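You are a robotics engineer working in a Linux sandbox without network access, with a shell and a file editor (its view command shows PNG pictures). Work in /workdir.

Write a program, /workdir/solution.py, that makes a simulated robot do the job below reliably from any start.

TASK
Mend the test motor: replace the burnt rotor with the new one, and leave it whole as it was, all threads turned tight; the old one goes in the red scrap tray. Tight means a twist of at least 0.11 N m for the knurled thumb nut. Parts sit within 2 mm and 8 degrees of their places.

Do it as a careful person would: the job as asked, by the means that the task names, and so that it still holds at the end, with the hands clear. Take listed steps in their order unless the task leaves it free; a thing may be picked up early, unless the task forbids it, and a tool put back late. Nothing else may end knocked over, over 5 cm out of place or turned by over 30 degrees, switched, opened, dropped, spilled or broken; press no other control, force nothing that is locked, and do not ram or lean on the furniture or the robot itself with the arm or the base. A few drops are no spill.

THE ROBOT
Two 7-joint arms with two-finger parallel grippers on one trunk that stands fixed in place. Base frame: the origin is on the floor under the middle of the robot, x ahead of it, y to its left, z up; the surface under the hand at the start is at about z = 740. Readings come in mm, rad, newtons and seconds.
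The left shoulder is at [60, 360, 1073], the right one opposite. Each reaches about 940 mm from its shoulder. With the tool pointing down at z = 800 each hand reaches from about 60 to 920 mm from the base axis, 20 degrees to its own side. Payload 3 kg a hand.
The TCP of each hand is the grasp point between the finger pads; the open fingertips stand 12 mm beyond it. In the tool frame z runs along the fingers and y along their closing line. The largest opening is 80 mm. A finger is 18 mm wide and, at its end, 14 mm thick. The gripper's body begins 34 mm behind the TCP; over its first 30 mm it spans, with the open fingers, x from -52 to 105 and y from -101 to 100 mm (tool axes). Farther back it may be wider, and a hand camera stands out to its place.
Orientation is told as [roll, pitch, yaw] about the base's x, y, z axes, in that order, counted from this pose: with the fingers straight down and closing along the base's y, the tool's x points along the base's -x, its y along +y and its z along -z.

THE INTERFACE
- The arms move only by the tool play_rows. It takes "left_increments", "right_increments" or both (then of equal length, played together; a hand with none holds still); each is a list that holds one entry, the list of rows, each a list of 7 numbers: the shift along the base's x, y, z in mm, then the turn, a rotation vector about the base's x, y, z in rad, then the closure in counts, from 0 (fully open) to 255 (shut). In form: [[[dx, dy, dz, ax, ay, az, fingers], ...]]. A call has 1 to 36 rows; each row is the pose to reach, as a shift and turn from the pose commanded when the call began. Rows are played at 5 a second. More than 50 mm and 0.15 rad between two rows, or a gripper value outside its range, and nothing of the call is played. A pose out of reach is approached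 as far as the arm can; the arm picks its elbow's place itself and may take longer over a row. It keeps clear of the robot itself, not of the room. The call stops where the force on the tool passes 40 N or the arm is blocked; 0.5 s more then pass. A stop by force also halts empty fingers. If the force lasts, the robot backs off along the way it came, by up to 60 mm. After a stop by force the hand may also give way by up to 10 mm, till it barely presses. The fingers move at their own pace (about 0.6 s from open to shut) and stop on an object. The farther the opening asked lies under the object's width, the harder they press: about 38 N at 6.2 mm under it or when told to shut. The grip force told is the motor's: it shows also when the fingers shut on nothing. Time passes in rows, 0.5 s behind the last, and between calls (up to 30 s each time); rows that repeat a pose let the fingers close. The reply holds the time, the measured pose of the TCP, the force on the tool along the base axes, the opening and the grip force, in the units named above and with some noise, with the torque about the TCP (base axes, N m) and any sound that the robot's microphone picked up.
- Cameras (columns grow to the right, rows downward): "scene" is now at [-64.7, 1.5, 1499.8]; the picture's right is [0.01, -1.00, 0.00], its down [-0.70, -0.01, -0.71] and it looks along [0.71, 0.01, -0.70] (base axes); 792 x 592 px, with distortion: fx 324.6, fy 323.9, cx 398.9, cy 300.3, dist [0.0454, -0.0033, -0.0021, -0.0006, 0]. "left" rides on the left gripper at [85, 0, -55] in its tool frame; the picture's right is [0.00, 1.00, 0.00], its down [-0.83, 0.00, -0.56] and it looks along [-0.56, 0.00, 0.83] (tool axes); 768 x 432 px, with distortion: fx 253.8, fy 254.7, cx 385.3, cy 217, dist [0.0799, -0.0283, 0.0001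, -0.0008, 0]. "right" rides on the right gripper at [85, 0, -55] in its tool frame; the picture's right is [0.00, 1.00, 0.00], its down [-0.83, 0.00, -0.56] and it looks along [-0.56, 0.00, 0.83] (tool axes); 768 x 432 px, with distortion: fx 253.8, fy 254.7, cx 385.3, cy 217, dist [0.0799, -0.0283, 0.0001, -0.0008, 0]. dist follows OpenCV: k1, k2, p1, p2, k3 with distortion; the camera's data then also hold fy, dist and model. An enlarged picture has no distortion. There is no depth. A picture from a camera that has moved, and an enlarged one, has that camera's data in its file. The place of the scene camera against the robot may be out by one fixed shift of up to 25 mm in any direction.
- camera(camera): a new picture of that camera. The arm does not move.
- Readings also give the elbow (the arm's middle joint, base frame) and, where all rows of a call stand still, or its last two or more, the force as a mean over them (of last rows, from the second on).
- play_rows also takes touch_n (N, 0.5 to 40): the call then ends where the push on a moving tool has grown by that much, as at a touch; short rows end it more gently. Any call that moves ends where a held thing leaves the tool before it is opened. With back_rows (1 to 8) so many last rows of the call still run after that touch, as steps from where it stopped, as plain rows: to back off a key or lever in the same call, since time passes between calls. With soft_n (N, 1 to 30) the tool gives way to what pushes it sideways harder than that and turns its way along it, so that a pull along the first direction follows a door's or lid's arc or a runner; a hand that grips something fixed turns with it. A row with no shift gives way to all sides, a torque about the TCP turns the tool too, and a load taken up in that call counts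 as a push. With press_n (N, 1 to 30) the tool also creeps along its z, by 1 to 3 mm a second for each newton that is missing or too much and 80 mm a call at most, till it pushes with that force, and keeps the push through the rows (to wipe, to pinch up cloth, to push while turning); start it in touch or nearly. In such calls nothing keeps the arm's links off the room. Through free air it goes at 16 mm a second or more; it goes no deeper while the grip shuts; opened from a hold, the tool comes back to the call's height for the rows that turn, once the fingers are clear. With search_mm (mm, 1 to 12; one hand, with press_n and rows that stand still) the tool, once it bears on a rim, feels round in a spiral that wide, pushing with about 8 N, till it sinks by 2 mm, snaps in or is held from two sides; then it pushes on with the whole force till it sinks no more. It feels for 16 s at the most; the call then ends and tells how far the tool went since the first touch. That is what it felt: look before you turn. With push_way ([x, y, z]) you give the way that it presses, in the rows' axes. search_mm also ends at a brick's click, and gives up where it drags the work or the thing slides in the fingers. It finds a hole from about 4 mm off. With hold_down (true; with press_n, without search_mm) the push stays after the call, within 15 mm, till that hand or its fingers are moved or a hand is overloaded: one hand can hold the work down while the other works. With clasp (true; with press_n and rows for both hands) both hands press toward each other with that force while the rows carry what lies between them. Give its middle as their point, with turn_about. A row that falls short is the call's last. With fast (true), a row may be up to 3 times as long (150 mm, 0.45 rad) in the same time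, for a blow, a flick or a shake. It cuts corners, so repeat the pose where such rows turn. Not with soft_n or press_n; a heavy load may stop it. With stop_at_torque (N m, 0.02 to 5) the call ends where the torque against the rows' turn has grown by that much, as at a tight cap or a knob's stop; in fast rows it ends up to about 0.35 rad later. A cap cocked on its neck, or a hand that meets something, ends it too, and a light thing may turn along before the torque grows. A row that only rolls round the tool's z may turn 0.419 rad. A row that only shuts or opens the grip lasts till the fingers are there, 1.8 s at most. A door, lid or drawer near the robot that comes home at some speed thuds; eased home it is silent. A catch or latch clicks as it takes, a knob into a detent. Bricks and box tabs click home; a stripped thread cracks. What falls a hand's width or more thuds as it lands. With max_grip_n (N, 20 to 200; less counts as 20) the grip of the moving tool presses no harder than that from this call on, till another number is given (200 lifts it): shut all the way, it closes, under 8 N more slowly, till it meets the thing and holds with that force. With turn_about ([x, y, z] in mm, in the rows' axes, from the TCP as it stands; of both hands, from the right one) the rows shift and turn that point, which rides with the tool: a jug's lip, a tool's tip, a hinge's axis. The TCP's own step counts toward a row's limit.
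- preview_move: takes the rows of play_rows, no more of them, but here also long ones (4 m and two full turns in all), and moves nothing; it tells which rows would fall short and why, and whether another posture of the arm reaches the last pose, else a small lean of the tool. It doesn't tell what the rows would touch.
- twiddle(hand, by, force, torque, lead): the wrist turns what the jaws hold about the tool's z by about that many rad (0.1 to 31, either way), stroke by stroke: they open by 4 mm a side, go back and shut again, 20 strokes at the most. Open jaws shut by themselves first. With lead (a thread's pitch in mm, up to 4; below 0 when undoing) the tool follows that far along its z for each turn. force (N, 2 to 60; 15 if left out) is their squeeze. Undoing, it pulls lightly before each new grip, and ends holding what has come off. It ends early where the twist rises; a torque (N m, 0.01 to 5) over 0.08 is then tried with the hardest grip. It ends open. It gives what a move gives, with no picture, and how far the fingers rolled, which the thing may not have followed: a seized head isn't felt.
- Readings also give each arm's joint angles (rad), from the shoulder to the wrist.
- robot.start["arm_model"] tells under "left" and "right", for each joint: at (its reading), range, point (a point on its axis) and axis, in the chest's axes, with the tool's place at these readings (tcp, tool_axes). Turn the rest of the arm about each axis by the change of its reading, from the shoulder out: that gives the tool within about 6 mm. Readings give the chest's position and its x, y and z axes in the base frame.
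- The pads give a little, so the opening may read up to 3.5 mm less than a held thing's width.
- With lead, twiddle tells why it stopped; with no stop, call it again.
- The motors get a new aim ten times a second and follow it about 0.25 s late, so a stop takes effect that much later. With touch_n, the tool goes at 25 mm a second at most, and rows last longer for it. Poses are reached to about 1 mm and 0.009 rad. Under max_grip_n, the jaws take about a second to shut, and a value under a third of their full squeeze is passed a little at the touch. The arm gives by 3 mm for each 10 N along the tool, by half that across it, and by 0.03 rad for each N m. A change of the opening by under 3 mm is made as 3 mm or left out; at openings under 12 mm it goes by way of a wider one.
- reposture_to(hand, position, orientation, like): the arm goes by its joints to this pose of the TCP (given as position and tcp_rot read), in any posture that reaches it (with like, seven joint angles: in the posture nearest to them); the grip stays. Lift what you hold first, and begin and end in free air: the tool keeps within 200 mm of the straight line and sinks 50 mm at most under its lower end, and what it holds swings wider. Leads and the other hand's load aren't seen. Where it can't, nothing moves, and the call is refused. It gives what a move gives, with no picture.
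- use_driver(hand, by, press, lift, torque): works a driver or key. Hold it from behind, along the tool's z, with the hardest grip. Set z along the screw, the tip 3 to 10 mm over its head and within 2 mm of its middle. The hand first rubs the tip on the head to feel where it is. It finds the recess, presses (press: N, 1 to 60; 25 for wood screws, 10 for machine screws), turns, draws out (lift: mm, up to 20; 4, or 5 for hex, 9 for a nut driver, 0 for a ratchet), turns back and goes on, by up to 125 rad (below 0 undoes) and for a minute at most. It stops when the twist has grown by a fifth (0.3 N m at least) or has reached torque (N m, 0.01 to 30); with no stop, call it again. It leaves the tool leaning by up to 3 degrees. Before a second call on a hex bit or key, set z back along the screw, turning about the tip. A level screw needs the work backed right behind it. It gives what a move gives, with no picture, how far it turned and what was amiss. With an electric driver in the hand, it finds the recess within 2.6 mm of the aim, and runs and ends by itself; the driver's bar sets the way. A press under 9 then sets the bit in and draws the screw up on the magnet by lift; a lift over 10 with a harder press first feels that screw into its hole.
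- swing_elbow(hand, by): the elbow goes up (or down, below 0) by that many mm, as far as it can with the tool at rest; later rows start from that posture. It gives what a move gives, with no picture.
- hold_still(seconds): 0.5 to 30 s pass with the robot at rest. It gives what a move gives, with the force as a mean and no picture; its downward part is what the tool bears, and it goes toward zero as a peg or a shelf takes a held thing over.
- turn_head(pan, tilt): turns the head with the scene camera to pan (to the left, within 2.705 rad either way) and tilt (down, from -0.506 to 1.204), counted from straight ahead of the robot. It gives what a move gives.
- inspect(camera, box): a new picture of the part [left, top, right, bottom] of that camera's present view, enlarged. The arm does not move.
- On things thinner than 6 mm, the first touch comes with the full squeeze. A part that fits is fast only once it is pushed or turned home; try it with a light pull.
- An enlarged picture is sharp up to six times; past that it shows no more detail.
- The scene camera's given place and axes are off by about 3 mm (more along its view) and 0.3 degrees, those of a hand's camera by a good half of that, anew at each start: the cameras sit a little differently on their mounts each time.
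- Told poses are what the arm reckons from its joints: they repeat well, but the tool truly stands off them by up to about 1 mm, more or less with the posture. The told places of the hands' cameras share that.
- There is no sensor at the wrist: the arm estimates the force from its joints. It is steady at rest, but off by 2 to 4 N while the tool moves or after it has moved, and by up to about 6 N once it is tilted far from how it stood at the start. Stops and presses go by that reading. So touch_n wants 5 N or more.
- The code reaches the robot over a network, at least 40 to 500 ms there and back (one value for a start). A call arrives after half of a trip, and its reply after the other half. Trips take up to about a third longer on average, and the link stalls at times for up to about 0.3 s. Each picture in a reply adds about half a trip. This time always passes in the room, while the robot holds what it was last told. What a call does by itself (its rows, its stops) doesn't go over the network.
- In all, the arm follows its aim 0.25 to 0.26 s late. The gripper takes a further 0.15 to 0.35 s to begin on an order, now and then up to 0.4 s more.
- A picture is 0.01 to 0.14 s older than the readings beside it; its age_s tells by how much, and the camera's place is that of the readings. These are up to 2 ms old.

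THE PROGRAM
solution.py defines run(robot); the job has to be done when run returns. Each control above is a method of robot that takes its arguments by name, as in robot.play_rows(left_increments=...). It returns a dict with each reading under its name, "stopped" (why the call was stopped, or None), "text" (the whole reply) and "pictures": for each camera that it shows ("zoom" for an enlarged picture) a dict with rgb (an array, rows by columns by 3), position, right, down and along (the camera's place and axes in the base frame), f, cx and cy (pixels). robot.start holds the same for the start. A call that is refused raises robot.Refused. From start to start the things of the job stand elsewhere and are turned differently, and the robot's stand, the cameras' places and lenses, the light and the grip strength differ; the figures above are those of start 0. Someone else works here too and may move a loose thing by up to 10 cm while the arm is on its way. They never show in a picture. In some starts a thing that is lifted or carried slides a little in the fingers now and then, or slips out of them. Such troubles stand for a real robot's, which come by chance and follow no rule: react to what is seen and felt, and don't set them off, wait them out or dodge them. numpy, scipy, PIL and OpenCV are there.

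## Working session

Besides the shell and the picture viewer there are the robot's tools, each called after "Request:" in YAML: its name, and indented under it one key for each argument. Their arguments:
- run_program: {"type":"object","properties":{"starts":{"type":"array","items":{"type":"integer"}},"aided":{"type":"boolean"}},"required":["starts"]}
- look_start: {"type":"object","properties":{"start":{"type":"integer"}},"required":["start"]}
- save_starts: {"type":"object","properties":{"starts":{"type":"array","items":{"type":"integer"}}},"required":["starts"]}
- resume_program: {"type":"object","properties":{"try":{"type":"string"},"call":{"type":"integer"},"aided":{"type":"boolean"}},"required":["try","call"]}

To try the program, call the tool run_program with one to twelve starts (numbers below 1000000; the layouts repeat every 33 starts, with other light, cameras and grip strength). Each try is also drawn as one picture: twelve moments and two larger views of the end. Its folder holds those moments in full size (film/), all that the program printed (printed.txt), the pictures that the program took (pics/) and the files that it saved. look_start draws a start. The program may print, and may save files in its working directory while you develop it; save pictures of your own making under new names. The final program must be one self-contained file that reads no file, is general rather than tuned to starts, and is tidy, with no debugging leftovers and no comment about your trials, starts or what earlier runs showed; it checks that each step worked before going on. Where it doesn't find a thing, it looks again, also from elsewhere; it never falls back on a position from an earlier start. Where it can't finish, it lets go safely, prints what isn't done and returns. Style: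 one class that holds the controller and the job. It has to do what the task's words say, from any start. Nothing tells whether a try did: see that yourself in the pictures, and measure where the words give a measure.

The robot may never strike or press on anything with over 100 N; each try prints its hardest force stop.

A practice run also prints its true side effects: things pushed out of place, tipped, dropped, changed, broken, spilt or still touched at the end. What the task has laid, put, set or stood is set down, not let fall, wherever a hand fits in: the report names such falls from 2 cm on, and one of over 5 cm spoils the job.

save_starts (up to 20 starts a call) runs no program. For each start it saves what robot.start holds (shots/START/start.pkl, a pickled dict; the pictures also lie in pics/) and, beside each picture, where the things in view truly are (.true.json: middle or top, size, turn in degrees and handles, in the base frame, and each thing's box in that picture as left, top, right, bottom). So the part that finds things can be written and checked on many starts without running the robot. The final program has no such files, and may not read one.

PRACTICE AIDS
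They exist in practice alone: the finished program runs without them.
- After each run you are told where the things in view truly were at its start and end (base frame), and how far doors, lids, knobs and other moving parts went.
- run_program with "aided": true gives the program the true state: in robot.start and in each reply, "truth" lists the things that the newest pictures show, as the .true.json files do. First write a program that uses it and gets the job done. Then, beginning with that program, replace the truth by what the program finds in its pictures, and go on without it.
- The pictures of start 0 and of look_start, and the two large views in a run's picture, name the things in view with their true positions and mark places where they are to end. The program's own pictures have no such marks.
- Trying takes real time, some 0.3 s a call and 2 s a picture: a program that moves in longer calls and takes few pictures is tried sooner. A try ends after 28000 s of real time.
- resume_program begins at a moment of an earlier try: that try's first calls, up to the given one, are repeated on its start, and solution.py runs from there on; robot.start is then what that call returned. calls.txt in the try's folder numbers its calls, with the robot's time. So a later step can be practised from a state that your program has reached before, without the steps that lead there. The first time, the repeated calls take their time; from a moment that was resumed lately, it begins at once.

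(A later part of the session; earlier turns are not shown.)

Request:
resume_program:
  try: "019_start0"
  call: 190
  aided: true

```text
start 0: the program ran to its end; ended at 549 s after 112 calls; force stops 0; side effects: none; picture: runs/022_start0/film.png
truly, at the start (base frame, mm): motor frame middle [720.0, -120.0, 798.0], turned 90.0 degrees; field stator middle [720.0, -120.0, 793.0], turned 90.0 degrees; new rotor middle [621.0, -62.0, 754.0], turned 28.0 degrees; bearing bridge middle [720.0, -120.0, 827.0], turned 90.0 degrees; knurled thumb nut middle [720.0, -153.0, 848.0], turned 90.0 degrees; knurled thumb nut middle [720.0, -87.0, 848.0], turned 90.0 degrees; burnt rotor middle [720.0, -120.0, 798.0], turned 90.0 degrees; red scrap tray top [720.0, 105.0, 743.0], turned 90.0 degrees; rotor holder middle [720.0, -300.0, 748.0], turned 90.0 degrees; leaflet middle [474.0, -123.0, 873.0], turned 91.0 degrees; red scrap tray middle [720.0, 105.0, 760.0], turned 90.0 degrees
truly, at the end (base frame, mm): motor frame middle [720.0, -120.0, 798.0], turned 89.0 degrees; field stator middle [720.0, -120.0, 793.0], turned 91.0 degrees; new rotor middle [720.0, -120.0, 798.0], turned 35.0 degrees; bearing bridge middle [720.0, -119.0, 828.0], turned 90.0 degrees; knurled thumb nut middle [810.0, -268.0, 746.0], turned -64.0 degrees; knurled thumb nut middle [720.0, -87.0, 848.0], turned -149.0 degrees; burnt rotor middle [711.0, 118.0, 758.0], turned -63.0 degrees; red scrap tray top [720.0, 105.0, 743.0], turned 90.0 degrees; red scrap tray middle [720.0, 105.0, 760.0], turned 90.0 degrees; rotor holder middle [720.0, -300.0, 748.0], turned 90.0 degrees; leaflet middle [474.0, -123.0, 873.0], turned 91.0 degrees
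0 0.08 0.09 0.04 0.04 d 0.04 (-101.0, [719.0, -87.0], 0) -101.0 428.1
1 0.08 0.08 0.08 0.09 d 0.00 (-170.0, [720.0, -87.0], 0) -170.0 436.0
2 0.13 0.14 0.16 0.14 d -0.03 (122.0, [720.0, -87.0], 0) 122.0 443.9
3 0.03 0.05 0.06 0.05 d -0.03 (54.0, [720.0, -87.0], 0) 54.0 451.9
4 0.03 0.04 0.03 0.03 d 0.00 (-15.0, [720.0, -87.0], 0) -15.0 459.9
5 0.06 0.05 0.1 0.08 d -0.04 (-81.0, [720.0, -87.0], 0) -81.0 467.8
6 0.27 0.23 -0.01 0.01 d 0.28 (-126.0, [720.0, -87.0], 0) -126.0 476.0
7 0.3 0.3 0.13 0.13 d 0.17 (-132.0, [720.0, -87.0], 0) -132.0 484.1
8 0.1 0.09 -0.13 -0.15 d 0.23 (-135.0, [720.0, -87.0], 0) -135.0 492.3
9 0.1 0.09 0.08 0.06 d 0.02 (-138.0, [720.0, -87.0], 0) -138.0 500.6
10 0.1 0.09 0.04 0.03 d 0.06 (-140.0, [720.0, -87.0], 0) -140.0 508.4
11 0.15 0.12 0.08 0.07 d 0.07 (-142.0, [720.0, -87.0], 0) -142.0 516.5
12 0.17 0.16 0.13 0.14 d 0.04 (-144.0, [720.0, -87.0], 0) -144.0 524.5
13 0.36 0.33 0.3 0.28 d 0.06 (-145.0, [720.0, -87.0], 0) -145.0 532.7
14 0.24 0.23 0.18 0.18 d 0.06 (-147.0, [720.0, -87.0], 0) -147.0 540.9
15 0.07 0.09 0.02 0.03 d 0.05 (-149.0, [720.0, -87.0], 0) -149.0 549.0
```

Request:
resume_program:
  try: "019_start4"
  call: 188
  aided: true

```text
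start 4: the program ran to its end; ended at 637 s after 112 calls; force stops 0; side effects: none; picture: runs/023_start4/film.png
truly, at the start (base frame, mm): motor frame middle [720.0, -20.0, 798.0], turned 90.0 degrees; field stator middle [720.0, -20.0, 793.0], turned 90.0 degrees; new rotor middle [640.0, -121.0, 754.0], turned -108.0 degrees; bearing bridge middle [720.0, -20.0, 827.0], turned 90.0 degrees; knurled thumb nut middle [720.0, -53.0, 848.0], turned 90.0 degrees; knurled thumb nut middle [720.0, 13.0, 848.0], turned 90.0 degrees; burnt rotor middle [720.0, -20.0, 798.0], turned 90.0 degrees; red scrap tray top [720.0, 205.0, 743.0], turned 90.0 degrees; leaflet middle [476.0, -20.0, 873.0], turned 90.0 degrees; red scrap tray middle [720.0, 205.0, 760.0], turned 90.0 degrees; rotor holder middle [720.0, -200.0, 748.0], turned 90.0 degrees
truly, at the end (base frame, mm): motor frame middle [720.0, -20.0, 798.0], turned 89.0 degrees; field stator middle [719.0, -20.0, 793.0], turned 91.0 degrees; new rotor middle [720.0, -20.0, 798.0], turned -167.0 degrees; bearing bridge middle [720.0, -20.0, 828.0], turned 89.0 degrees; knurled thumb nut middle [810.0, -210.0, 746.0], turned -70.0 degrees; knurled thumb nut middle [720.0, 13.0, 848.0], turned -170.0 degrees; burnt rotor middle [714.0, 217.0, 758.0], turned -62.0 degrees; red scrap tray top [720.0, 205.0, 743.0], turned 90.0 degrees; red scrap tray middle [720.0, 205.0, 760.0], turned 90.0 degrees; leaflet middle [476.0, -20.0, 873.0], turned 90.0 degrees; rotor holder middle [720.0, -200.0, 748.0], turned 90.0 degrees
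0 -0.1 -0.08 -0.08 -0.08 d -0.02 (-160.0, [720.0, 12.0], 0) -160.0 482.0
1 -0.1 -0.06 -0.06 -0.06 d -0.04 (132.0, [720.0, 12.0], 0) 132.0 491.9
2 -0.04 -0.04 -0.02 -0.02 d -0.02 (63.0, [719.0, 12.0], 0) 63.0 502.0
3 -0.05 -0.03 -0.03 -0.03 d -0.02 (-6.0, [720.0, 13.0], 0) -6.0 512.7
4 -0.14 -0.13 -0.06 -0.06 d -0.08 (-74.0, [720.0, 12.0], 0) -73.0 523.1
5 -0.01 0.02 0.03 0.03 d -0.04 (-142.0, [720.0, 12.0], 0) -142.0 533.4
6 -0.13 -0.11 -0.1 -0.11 d -0.03 (149.0, [719.0, 12.0], 0) 149.0 543.8
7 -0.11 -0.13 -0.13 -0.14 d 0.02 (80.0, [720.0, 12.0], 0) 80.0 553.9
8 -0.04 -0.03 0.01 0.01 d -0.05 (12.0, [720.0, 12.0], 0) 12.0 564.3
9 -0.28 -0.26 -0.24 -0.24 d -0.04 (-57.0, [719.0, 13.0], 0) -57.0 574.5
10 0.0 0.0 -0.05 -0.05 d 0.05 (-125.0, [719.0, 13.0], 1) -124.0 584.5
11 0.1 0.08 -0.11 -0.1 d 0.21 (-137.0, [720.0, 12.0], 0) -136.0 594.9
12 0.09 0.04 -0.07 -0.07 d 0.16 (-153.0, [720.0, 13.0], 0) -153.0 605.1
13 0.0 -0.02 -0.05 -0.05 d 0.05 (-164.0, [720.0, 12.0], 0) -164.0 615.3
14 -0.03 -0.07 -0.13 -0.14 d 0.10 (-167.0, [720.0, 12.0], 0) -167.0 625.5
15 -0.03 -0.08 -0.13 -0.14 d 0.10 (-170.0, [720.0, 12.0], 0) -170.0 635.7
```

```bash
cd /workdir/dev; wc -l src/*.py; cat src/a_head.py
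```

```text
  166 src/a_head.py
  172 src/b_parts.py
  236 src/b_sight.py
  256 src/c_motion.py
  200 src/d_look.py
  388 src/e_handle.py
 1418 total
"""Mend the test motor: change its burnt rotor for the new one and close it up again.

Lengths are in mm and angles in rad, in the robot's base frame. A pose is a pair (p, R).
Things are found by fitting their shapes to the pictures of the hand cameras. A step that goes
wrong raises RuntimeError; it is taken up again once all that was lost has been found.
"""
from types import SimpleNamespace

import cv2
import numpy as np
from scipy.spatial.transform import Rotation

HANDS = ("left", "right")
SIDE = {"left": 1, "right": -1}
TABLE = 740.0
UP = np.array([0.0, 0.0, 1.0])
EYE = np.eye(3)
DOWN = np.diag([-1.0, 1.0, -1.0])
FLIP = np.diag([-1.0, -1.0, 1.0])
AHEAD = np.array([750.0, 0.0, TABLE])
REST_POSE = {hand: (np.array([600.0, 440.0 * SIDE[hand], 1080.0]), DOWN) for hand in HANDS}
SURVEY_POSE = {hand: (np.array([585.0, 170.0 * SIDE[hand], 1080.0]), DOWN) for hand in HANDS}


# ---- Geometry

def unit(v):
    v = np.asarray(v, float)
    return v / np.linalg.norm(v, axis=-1, keepdims=True)


def turn(rotvec):
    return Rotation.from_rotvec(rotvec).as_matrix()


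def rotvec(R):
    return Rotation.from_matrix(R).as_rotvec()


def wrap(angle):
    return (angle + np.pi) % (2 * np.pi) - np.pi


def level(angle):
    return np.stack([np.cos(angle), np.sin(angle), np.zeros_like(angle)], -1)


def swing(a, b):
    """The rotation vector that takes one direction to another by the shortest way."""
    axis = np.cross(a, b)
    size = np.linalg.norm(axis)
    return axis * np.arctan2(size, a @ b) / max(size, 1e-9)


def upright(yaw):
    """The tool pointing down."""
    return turn(UP * yaw) @ DOWN


def slanted(azimuth, tilt):
    """The tool coming in from the side of the azimuth, with its camera on that side."""
    return turn(UP * azimuth) @ turn([0, tilt, 0]) @ FLIP @ DOWN


def compose(a, b):
    return a[0] + a[1] @ b[0], a[1] @ b[1]


def stacked(poses):
    """Many poses as one pair of arrays."""
    return tuple(map(np.array, zip(*poses)))


def inverse(pose):
    return -pose[1].T @ pose[0], pose[1].T


def raised(pose, by):
    return pose[0] + UP * by, pose[1]


def backed(pose, by):
    return pose[0] - pose[1][..., 2] * by, pose[1]


def apart(a, b):
    """The distance between two poses and the angle between their z axes."""
    return np.linalg.norm(a[0] - b[0]), np.linalg.norm(swing(a[1][:, 2], b[1][:, 2]))


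def lean_and_yaw(R):
    """Splits a tool orientation so that R = turn(lean) @ upright(yaw)."""
    lean = swing(-UP, R[:, 2])
    rest = turn(-lean) @ R @ DOWN
    return lean, np.arctan2(rest[1, 0], rest[0, 0])


def line(start, end, laps=0, step=40.0):
    """Poses from start to end, one row apart; laps adds whole turns of the wrist."""
    (lean0, yaw0), (lean1, yaw1) = lean_and_yaw(start[1]), lean_and_yaw(end[1])
    shift, lean, yaw = end[0] - start[0], lean1 - lean0, wrap(yaw1 - yaw0) + 2 * np.pi * laps
    count = int(max(np.linalg.norm(shift) / step, (np.linalg.norm(lean) + abs(yaw)) / 0.14)) + 1
    return [(start[0] + shift * f, turn(lean0 + lean * f) @ upright(yaw0 + yaw * f))
            for f in np.arange(1, count + 1) / count]


def boxes(*corners):
    """Boxes from pairs of opposite corners; the rows of one are middle, half sizes and three axes."""
    low, high = np.array(corners, float).transpose(1, 0, 2)
    return np.array([[(a + b) / 2, np.abs(b - a) / 2, *EYE] for a, b in zip(low, high)])


def placed(shape, p, R):
    """The boxes of a shape at one pose or at many."""
    out = np.einsum("...ij,bkj->...bki", R, shape)
    out[..., 0, :] += np.asarray(p)[..., None, :]
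    out[..., 1, :] = shape[:, 1]
    return out


def heights(b):
    """The lowest and the highest z of each box."""
    half = (np.abs(b[..., 2:, 2]) * b[..., 1, :]).sum(-1)
    return b[..., 0, 2] - half, b[..., 0, 2] + half


def box_gap(a, b):
    """The widest gap along a separating axis between each box of a and each of b; rough from 20 mm on."""
    axes = b[:, 2:].reshape(-1, 3).T
    reach = (np.abs(a[..., 2:, :] @ axes) * a[..., 1, :, None]).sum(-2) + b[:, 1].ravel()
    gaps = np.abs(a[..., 0, :] @ axes - (b[:, 2:] @ b[:, 0, :, None]).ravel()) - reach
    gaps = gaps.reshape(*a.shape[:-2], len(b), 3).max(-1)
    close = np.nonzero(gaps < 20)
    a, b = a[close[:-1]], b[close[-1]]
    axes = np.concatenate([a[:, 2:], np.cross(a[:, 2:, None], b[:, None, 2:]).reshape(-1, 9, 3)], 1)
    size = np.linalg.norm(axes, axis=-1)
    reach = sum(np.abs(axes @ box[:, 2:].swapaxes(1, 2)) @ box[:, 1, :, None] for box in (a, b))
    gap = (np.abs(axes @ (b[:, 0] - a[:, 0])[..., None]) - reach)[..., 0]
    gaps[close] = np.maximum(gaps[close], np.where(size > 1e-3, gap / np.maximum(size, 1e-3), -np.inf).max(-1))
    return gaps


def point_gap(p, b):
    """The signed distance from each point to each box."""
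    along = p @ b[:, 2:].reshape(-1, 3).T - (b[:, 2:] @ b[:, 0, :, None]).ravel()
    d = np.abs(along).reshape(*p.shape[:-1], len(b), 3) - b[:, 1]
    return np.linalg.norm(np.maximum(d, 0), axis=-1) + np.minimum(d.max(-1), 0)


# ---- The robot's shape

def hand_boxes(opening):
    """The hand with its camera and, after these, the fingers, in the tool frame."""
    return boxes(((-24, -101, -60), (24, 101, -34)), ((-33, -101, -126), (33, 101, -60)),
                 ((-52, -25, -100), (-20, 25, -45)), ((62, -22, -85), (105, 22, -34)), ((20, -10, -105), (80, 10, -50)),
                 *[((-wide, side * opening / 2, back), (wide, side * (opening / 2 + thick), front)) for side in (-1, 1)
                   for wide, thick, back, front in ((9, 14, -8, 12), (10, 21, -20, -8), (11, 27, -34, -20))])


# How far each of those boxes is kept over a top.
HEADROOM = np.repeat([4.0, 1.5], [5, 6])
# Balls round the right arm: the joint each follows, its place from the wrist with all joints at zero, its radius.
LINKS = np.array([(3, 82, 0, -384, 72), (3, 40, 0, -330, 62), (4, 0, 0, -265, 57), (4, 0, 10, -210, 56),
                  (4, 0, 45, -160, 48), (4, 0, 70, -120, 42), (4, 0, 85, -80, 40), (4, 0, 85, -40, 45),
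                  (4, 0, 80, 0, 52), (5, 0, 10, 0, 56), (5, -44, 0, -10, 55), (5, -88, 0, -45, 48),
                  (5, -88, 0, 20, 48), (6, -88, 0, 70, 47), (6, -148, 0, 85, 30), (6, -28, 0, 85, 30)])
```

```bash
cd /workdir/dev; cat src/e_handle.py
```

```text
    # ---- Planning

    def holds(self, hand, name, poses, in_part, opening, wrist, least=0.0):
        """The ways for the tool to stand at a pose in a part's frame with the part at one of the poses, best first;
        the wrist comes from the given angle. Where the top under the part is in the way, the tool stays higher."""
        same, taking = SAME[kind(name)], poses[0] is self.things.get(name)
        numbers = np.repeat(np.arange(len(poses)), len(same))
        p, R = stacked(poses)
        floor = (p[:, 2] + (R[:, 2] @ SHAPES[name].ends.reshape(-1, 3).T).min(1))[numbers]
        parts = p[numbers], (R[:, None] @ same).reshape(-1, 3, 3)
        p, R = compose(parts, in_part)
        tops = np.where(HEADROOM < 2, floor[:, None], TABLE)
        rise = np.maximum((tops + HEADROOM - heights(placed(hand_boxes(opening), p, R))[0]).max(1), 0)
        way = UP - R[:, :, 1] * R[:, 2:, 1] * taking
        shifts = way * (rise / np.maximum(way[:, 2], 0.1))[:, None]
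        fit_for = np.flatnonzero((R[:, 2, 2] < -0.54) & (rise < (7 if taking else 12)))
        found = []
        for batch in (fit_for[i:i + 100] for i in range(0, len(fit_for), 100)):
            marks, wrists = self.rate_with_ways(hand, ((p + shifts)[batch], R[batch]), opening, name, least=least)
            for i, mark, angle in zip(batch, np.minimum(marks, 12), wrists):
                tool = p[i] + shifts[i], R[i]
                mark -= sum(5 for old in self.failed if np.linalg.norm(old[0] - tool[0]) + 40 * np.abs(old[1] - R[i]).max() < 12)
                if mark > least:
                    cost = rise[i] / 3 + 3 * numbers[i] / len(poses) + abs(angle - wrist) * (0.3 if taking else 0.8)
                    found.append(SimpleNamespace(tool=tool, shift=shifts[i], part=(parts[0][i], parts[1][i]),
                                                 number=numbers[i], mark=mark, cost=cost, wrist=angle))
            if any(hold.mark > 9 for hold in found):
                break
        return sorted(found, key=lambda hold: hold.cost - hold.mark)

    def picks(self, hand, name, grip, least=-3.0):
        """The holds for taking a part up. An upright nut is taken with the wrist ready to screw it on."""
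        pose, wrist = self.things[name], self.joints(hand)[6]
        if grip is GRIPS["nut"][0]:
            wrist = self.wound_wrist(hand, 1)
        holds = self.holds(hand, name, [pose], grip.pose, grip.opening, wrist, least)
        if not np.allclose(grip.pose[1], grip.shut[1]):
            around = self.obstacles(name, "table")
            holds = [hold for hold in holds if box_gap(
                placed(SHAPES[name].boxes, *compose(hold.tool, inverse(grip.shut))), around).min() > least - 4]
        return holds

    def plan(self, name, goals, grips, least):
        """The hand and the grip that serve best to take a part to one of the goals, or None."""
        best, best_worth = None, -np.inf
        for grip in sorted(grips, key=lambda grip: grip.cost):
            for hand in sorted(HANDS, key=lambda hand: hand != self.working):
                cost = grip.cost + 2 * (hand != self.working)
                if 9 - cost < best_worth:
                    continue
                for pick in self.picks(hand, name, grip, max(least, best_worth + cost))[:1]:
                    for put in self.holds(hand, name, goals, grip.shut, grip.width + 12, pick.wrist)[:1]:
                        worth = min(pick.mark, put.mark) - cost - pick.cost - put.cost / 2
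                        if worth > best_worth:
                            best, best_worth = (hand, grip), worth
        return best

    def spots(self, name, hands, rest, in_part, start):
        """Poses of a part on free places of the mat, near its start and the motor, where a hand has room for it."""
        shape = SHAPES[name]
        grid = np.array([(x, y, TABLE) for x in range(600, 930, 30) for y in range(-480, 481, 30)])
        grid = grid[point_gap(grid, self.obstacles("table", name)).min(1) > shape.radius + 30]
        cost = np.linalg.norm(grid - start, axis=1) + np.linalg.norm(grid - self.things["motor"][0], axis=1) / 2
        if name != "new rotor" and "new rotor" in self.things:
            cost += 2 * np.maximum(180 - np.linalg.norm(grid - self.things["new rotor"][0], axis=1), 0)
        grid, found = grid[cost.argsort()] + UP * foot(shape, rest), []
        yaws = turn(np.outer(np.arange(12) * np.pi / 6, UP)) @ rest
        for i in range(0, len(grid), 8):
            poses = [(p, R) for p in grid[i:i + 8] for R in yaws]
            tools = raised(compose(stacked(poses), in_part), 8)
            marks = np.max([self.rate_with_ways(hand, tools, 50, name, least=4)[0] for hand in hands], 0)
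            found += [(mark, pose) for mark, pose in zip(marks, poses) if mark > 4]
            if sum(mark > 9 for mark, _ in found) >= 24:
                break
        enough = min(max((mark for mark, _ in found), default=0) - 2, 9)
        return [pose for mark, pose in found if mark > enough][:36]

    # ---- Picking up and setting down

    def pick(self, hand, name, grip):
        """Picks a part up; returns False if it turned out to lie otherwise than planned for."""
        self.take_turn(hand)
        self.opening[hand] = grip.opening
        self.travel(hand, *[backed(hold.tool, 50) for hold in self.picks(hand, name, grip)])
        if self.look(hand, name) > 6:
            return False
        turns = [(np.linalg.norm(rotvec(hold.tool[1] @ self.aim[hand][1].T)), hold) for hold in self.picks(hand, name, grip)]
        hold = max((entry for entry in turns if entry[0] < 0.3), key=lambda entry: entry[1].mark - 10 * entry[0], default=[None])[-1]
        if not hold:
            return False
        self.move(hand, backed(hold.tool, 30))
        if self.feel(hand, hold.tool, 5.0) > 3 or not self.shut(hand, grip):
            self.failed.append(hold.tool)
            self.release(hand, grip.opening)
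            self.lose(name, self.things[name], "could not be gripped")
        lift = LIFTS[kind(name)][0] if self.height(name) < 25 else 30
        self.take_on(hand, name, grip, hold.tool[1].T @ (self.aim[hand][0] - hold.tool[0] + hold.shift) * [1, 0, 1])
        self.move(hand, raised(self.aim[hand], lift), 10.0)
        return True

    def shut(self, hand, grip):
        self.jaws(hand, 0)
        return abs(self.width(hand) - grip.width) < 4.5

    def take_on(self, hand, name, grip, offset=np.zeros(3)):
        self.things.pop(name, None)
        self.laid.discard(name)
        self.held[hand] = SimpleNamespace(name=name, pose=compose(grip.shut, (offset, EYE)), width=grip.width)

    def release(self, hand, opening):
        self.held[hand] = None
        self.jaws(hand, opening)
        self.move(hand, backed(self.aim[hand], 50), 15.0)

    def next_move(self, name, goals, grips):
        """The hand and grip for taking a part to a goal, or else those for laying it handier, with the poses for that."""
        stages = []
        for least in (2.0, -3.0):
            direct = self.plan(name, goals, grips, least)
            if direct:
                return *direct, None
            if not stages:
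                able = [hand for hand in HANDS if any(self.holds(hand, name, goals, g.shut, g.opening, 0) for g in grips)]
                stages = [self.spots(name, able if rest is RESTS[kind(name)][0][0] and able else HANDS, rest, onward.pose,
                                     self.things[name][0]) for rest, onward in RESTS[kind(name)]]
            for spots in filter(None, stages):
                staged = self.plan(name, leaned(name, spots), GRIPS[kind(name)], least)
                if staged:
                    return *staged, spots
        raise RuntimeError("the %s lies where no hand can take it" % name)

    def take(self, name, goals, grips):
        """Picks a part up with one of the grips that suits a goal, and returns the hand."""
        for _ in range(8):
            hand, grip, spots = self.next_move(name, goals, grips)
            if self.pick(hand, name, grip):
                if not spots:
                    return hand
                self.set_down(hand, spots)
        raise RuntimeError("the %s can't be taken in hand" % name)

    def puts(self, hand, goals):
        load = self.held[hand]
        return self.holds(hand, load.name, goals, load.pose, load.width + 12, self.joints(hand)[6]) if goals else []

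    def bring(self, hand, goals, height):
        """Carries the held part to so high over the best of the goals, and returns the hold for that."""
        self.take_turn(hand)
        holds = self.puts(hand, goals)
        return holds[self.travel(hand, *[raised(hold.tool, height) for hold in holds])]

    def set_down(self, hand, rests):
        """Sets the held part down by feel, so that it comes to lie in one of the poses, and looks at it."""
        load = self.held[hand]
        hold = self.bring(hand, leaned(load.name, rests), 30)
        self.look_at_load(hand)
        tool = raised(compose(hold.part, load.pose), hold.shift[2])
        self.move(hand, raised(tool, 12), 15.0)
        self.feel(hand, raised(tool, -1))
        self.things[load.name] = squared(load.name, rests[hold.number % len(rests)])
        self.laid.add(load.name)
        self.release(hand, load.width + 12)
        self.look(hand, load.name)

    def put_aside(self, hand):
        """Sets the held part down on a free place, as upright as the grip allows."""
        load = self.held[hand]
        for rest, onward in RESTS[kind(load.name)]:
            spots = self.spots(load.name, [hand], rest, onward.pose, self.aim[hand][0])
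            if self.puts(hand, leaned(load.name, spots)):
                return self.set_down(hand, spots)
        raise RuntimeError("there is no place to set the %s down" % load.name)

    # ---- Fitting parts

    def take_to_fit(self, name):
        return self.take(name, [self.seat(name)], [grip for grip in GRIPS[kind(name)] if grip.cost < 1])

    def line_up(self, hand, tool):
        """Looks at the held part and the motor on the way down; returns the tool's pose with the part seated."""
        load = self.held[hand]
        for lift in LIFTS[kind(load.name)]:
            self.move(hand, raised(tool, lift), 12.0)
            middle = compose(self.aim[hand], inverse(load.pose))[0]
            top = np.append(self.seat(load.name)[0][:2], TABLE + 85)
            view = self.picture(hand, (middle + top) / 2, abs(middle - top)[2] + 2 * SHAPES[load.name].radius + 20)
            if not self.see_load(hand, view):
                raise RuntimeError("the %s has shifted in the fingers" % load.name)
            self.see_motor(view)
            p, R = self.seat(load.name)
            axes = tool[1] @ load.pose[1].T
            if kind(load.name) == "nut":
                askew = np.hypot(*load.pose[0][:2]) > 2.5 or abs(axes[2, 2]) < 0.992
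                tool = compose((p, axes), load.pose)
            else:
                tool = compose((p, R if load.name == "bridge" else turn(swing(axes[:, 2], UP)) @ axes), load.pose)
                askew = self.rate(hand, stacked([tool]), load.width + 8)[0][0] < 0
            if askew:
                raise RuntimeError("the %s sits askew in the fingers" % load.name)
        self.move(hand, raised(tool, lift), 12.0)
        return tool

    def press(self, hand, tool, force):
        """Presses the held part down; if it stays well over the pose, feels round for the way in."""
        self.rows(hand, [self.row(hand)] * 10, press_n=force, push_way=[0, 0, -1])
        if self.pose(hand)[0][2] > tool[0][2] + 3:
            self.rows(hand, [self.row(hand)] * 3, press_n=force, push_way=[0, 0, -1], search_mm=3)

    def install(self, name):
        """Puts the rotor or the bridge in its seat."""
        if self.height(name) > 1.5:
            hand = self.take_to_fit(name)
            load = self.held[hand]
            tool = self.line_up(hand, self.bring(hand, [self.seat(name)], LIFTS[kind(name)][0]).tool)
            if self.feel(hand, raised(tool, 3)) > 3 or name == "bridge":
                self.press(hand, raised(tool, 1), 8)
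            self.things[name] = self.seat(name)
            self.release(hand, load.width + 12)
            self.look(hand, name)
        if self.height(name) > 1.5:
            raise RuntimeError("the %s has not gone home" % name)

    def clear_away(self, name):
        """Gets a part off the motor and its base, and out of the tray."""
        if np.linalg.norm((self.things[name][0] - self.things["base"][0])[:2]) < 70 or self.in_tray(name):
            rest, onward = RESTS[kind(name)][0]
            spots = self.spots(name, HANDS, rest, onward.pose, self.things[name][0])
            self.put_aside(self.take(name, leaned(name, spots), GRIPS[kind(name)]))

    def in_tray(self, name):
        return (np.abs(compose(inverse(self.things["tray"]), self.things[name])[0]) < (60, 75, 35)).all()

    def tray_poses(self, name):
        return [compose(self.things["tray"], (level(yaw) * 6 + UP * (3 + foot(SHAPES[name], LYING)), turn(UP * yaw) @ LYING))
                for yaw in np.arange(12) * np.pi / 6]

    def scrap(self, name):
        """Lays a part in the tray; one that has only fallen in is laid anew, if it can be gripped."""
        goals, grips = leaned(name, self.tray_poses(name)), GRIPS[kind(name)]
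        if self.in_tray(name) and (name in self.laid or not self.plan(name, goals, grips, 2.0)):
            return
        hand = self.take(name, goals, grips)
        self.bring(hand, goals, 70)
        old = self.things["tray"]
        pose, quality = fit([self.picture(hand)], self.scene("tray"), SHAPES["tray"], old, (5, 5, 0.5, 0.003, 0.003, 0.1), 8)
        if quality < 0.25:
            self.lose("tray", old)
        self.things["tray"] = pose
        self.set_down(hand, self.tray_poses(name))
        if not self.in_tray(name):
            raise RuntimeError("the %s is not in the tray" % name)

    # ---- The nuts

    def wound_wrist(self, hand, way):
        """The wrist's angle at the start of a stroke; way 1 tightens and -1 undoes."""
        arm = self.arms[hand]
        return arm["middle"] - way * STROKE / 2 * np.sign(arm["axis"][6] @ arm["tool"][:, 2])

    def wound(self, hand, name, way):
        """The tool's pose at the start of a stroke."""
        p = raised(self.seat(name), TURNING)[0]
        q = self.postures(hand, p[None], DOWN[None])[0][0]
        return p, upright((self.wound_wrist(hand, way) - q[6]) * self.miss(hand, q, p, DOWN)[1][6, 5])

    def straddle(self, name, way):
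        """Sets a hand's open fingers round a nut that is on its stud, and returns the hand."""
        choice = self.plan(name, [self.things[name]], GRIPS["nut"][:1], -3.0)
        if not choice:
            raise RuntimeError("no hand reaches the %s" % name)
        hand = choice[0]
        self.take_turn(hand)
        self.opening[hand] = 27
        self.travel(hand, raised(self.wound(hand, name, way), 45))
        self.look(hand, name)
        tool = raised(self.wound(hand, name, way), max(way * LEAD, 0))
        self.move(hand, raised(tool, 15))
        if self.feel(hand, tool) > 3:
            self.release(hand, 27)
            self.lose(name, self.things[name], "could not be gripped")
        return hand

    def stroke(self, hand, way, pivot=np.zeros(3), **options):
        """Turns a nut as far as the wrist goes, about a point so far from the TCP, lets go and turns back."""
        spins = np.outer(np.linspace(0, STROKE, 14), way * self.aim[hand][1][:, 2])
        self.opening[hand] = 0
        shifts = pivot - turn(spins) @ pivot + spins * LEAD / STROKE
        stopped = self.rows(hand, [self.row(hand, *row) for row in zip(shifts, spins)], **options)
        gripped = abs(self.width(hand) - GRIPS["nut"][0].width) < 4.5
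        self.opening[hand] = 27
        back = [self.row(hand, *row) for row in zip(shifts[::-1] - shifts[-1], -spins)]
        if stopped or not gripped or self.rows(hand, back):
            self.release(hand, 27)
            raise RuntimeError("a nut could not be turned")

    def twiddle(self, hand, way, **options):
        """Lets the wrist turn a nut on till there is a reason to stop, and returns that."""
        for _ in range(3):
            stopped = self.call("twiddle", hand=hand, by=way * 18, lead=way * PITCH, force=30, **options)
            self.reset_aim(hand)
            if stopped:
                return stopped
        return ""

    def unscrew(self, name):
        if self.height(name) == np.inf:
            return self.clear_away(name)
        hand = self.straddle(name, -1)
        for _ in range(int((THREAD + 0.4 - max(self.height(name), 0.5)) / LEAD)):
            self.stroke(hand, -1)
        if "come off" not in self.twiddle(hand, -1):
            self.release(hand, 27)
            raise RuntimeError("the %s has not come off" % name)
        self.opening[hand] = 0
        self.take_on(hand, name, GRIPS["nut"][0])
        self.move(hand, raised(self.aim[hand], 15), 10.0)
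        self.put_aside(hand)

    def screw_on(self, name):
        if self.height(name) > THREAD + 2:
            hand = self.take_to_fit(name)
            load = self.held[hand]
            tool = raised(self.wound(hand, name, 1), load.pose[0][2] - TURNING)
            self.travel(hand, raised(tool, LIFTS["nut"][0]))
            tool = self.line_up(hand, tool)
            self.press(hand, raised(tool, THREAD), 5)
            self.held[hand], self.things[name] = None, raised(self.seat(name), THREAD - LEAD)
            self.stroke(hand, 1, tool[1] @ inverse(load.pose)[0] * [1, 1, 0], press_n=5)
            self.release(hand, 27)
        hand = self.straddle(name, 1)
        for _ in range(int((min(self.height(name), THREAD - LEAD) - 0.7) / LEAD)):
            self.stroke(hand, 1)
        tight = "torque" in self.twiddle(hand, 1, torque=0.2)
        self.things[name] = self.seat(name)
        self.release(hand, 27)
        self.look(hand, name)
        if not tight or self.height(name) > 1.5:
            raise RuntimeError("the %s is not tight on the bridge" % name)

    # ---- The job

    def tidy_up(self):
        """Gets ready for a step: everything is found and the hands are empty."""
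        for hand in HANDS:
            if not self.held[hand] and self.opening[hand] < 20:
                self.jaws(hand, max(self.width(hand) + 12, 30))
        self.find_missing()
        for hand in HANDS:
            if self.held[hand]:
                self.put_aside(hand)

    def attempt(self, action, *arguments):
        try:
            action(*arguments)
            return True
        except (RuntimeError, self.robot.Refused) as fault:
            print("Trouble:", fault)
            return False

    def withdraw(self, hand):
        if self.held[hand]:
            self.attempt(self.put_aside, hand)
        self.travel(hand, REST_POSE[hand])

    def mend(self):
        steps = [("take off", self.unscrew, nut) for nut in NUTS]
        steps += [("take off", self.clear_away, "bridge"), ("scrap", self.scrap, "burnt rotor"),
                  ("put in", self.install, "new rotor"), ("put on", self.install, "bridge")]
        steps += [("tighten", self.screw_on, nut) for nut in NUTS]
        for hand in HANDS:
            self.attempt(self.move, hand, raised(self.aim[hand], max(SURVEY_POSE[hand][0][2] - self.aim[hand][0][2], 0)))
        faults = 0
        while steps and faults < 6:
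            if self.attempt(self.tidy_up) and self.attempt(*steps[0][1:]):
                steps, faults = steps[1:], 0
            else:
                faults += 1
        for hand in sorted(HANDS, key=lambda hand: hand != self.working):
            self.attempt(self.withdraw, hand)
        if steps:
            print("Not done:", ", ".join("%s the %s" % (deed, name) for deed, _, name in steps))
        else:
            print("The motor is mended.")


def run(robot):
    MotorRepair(robot).mend()
```

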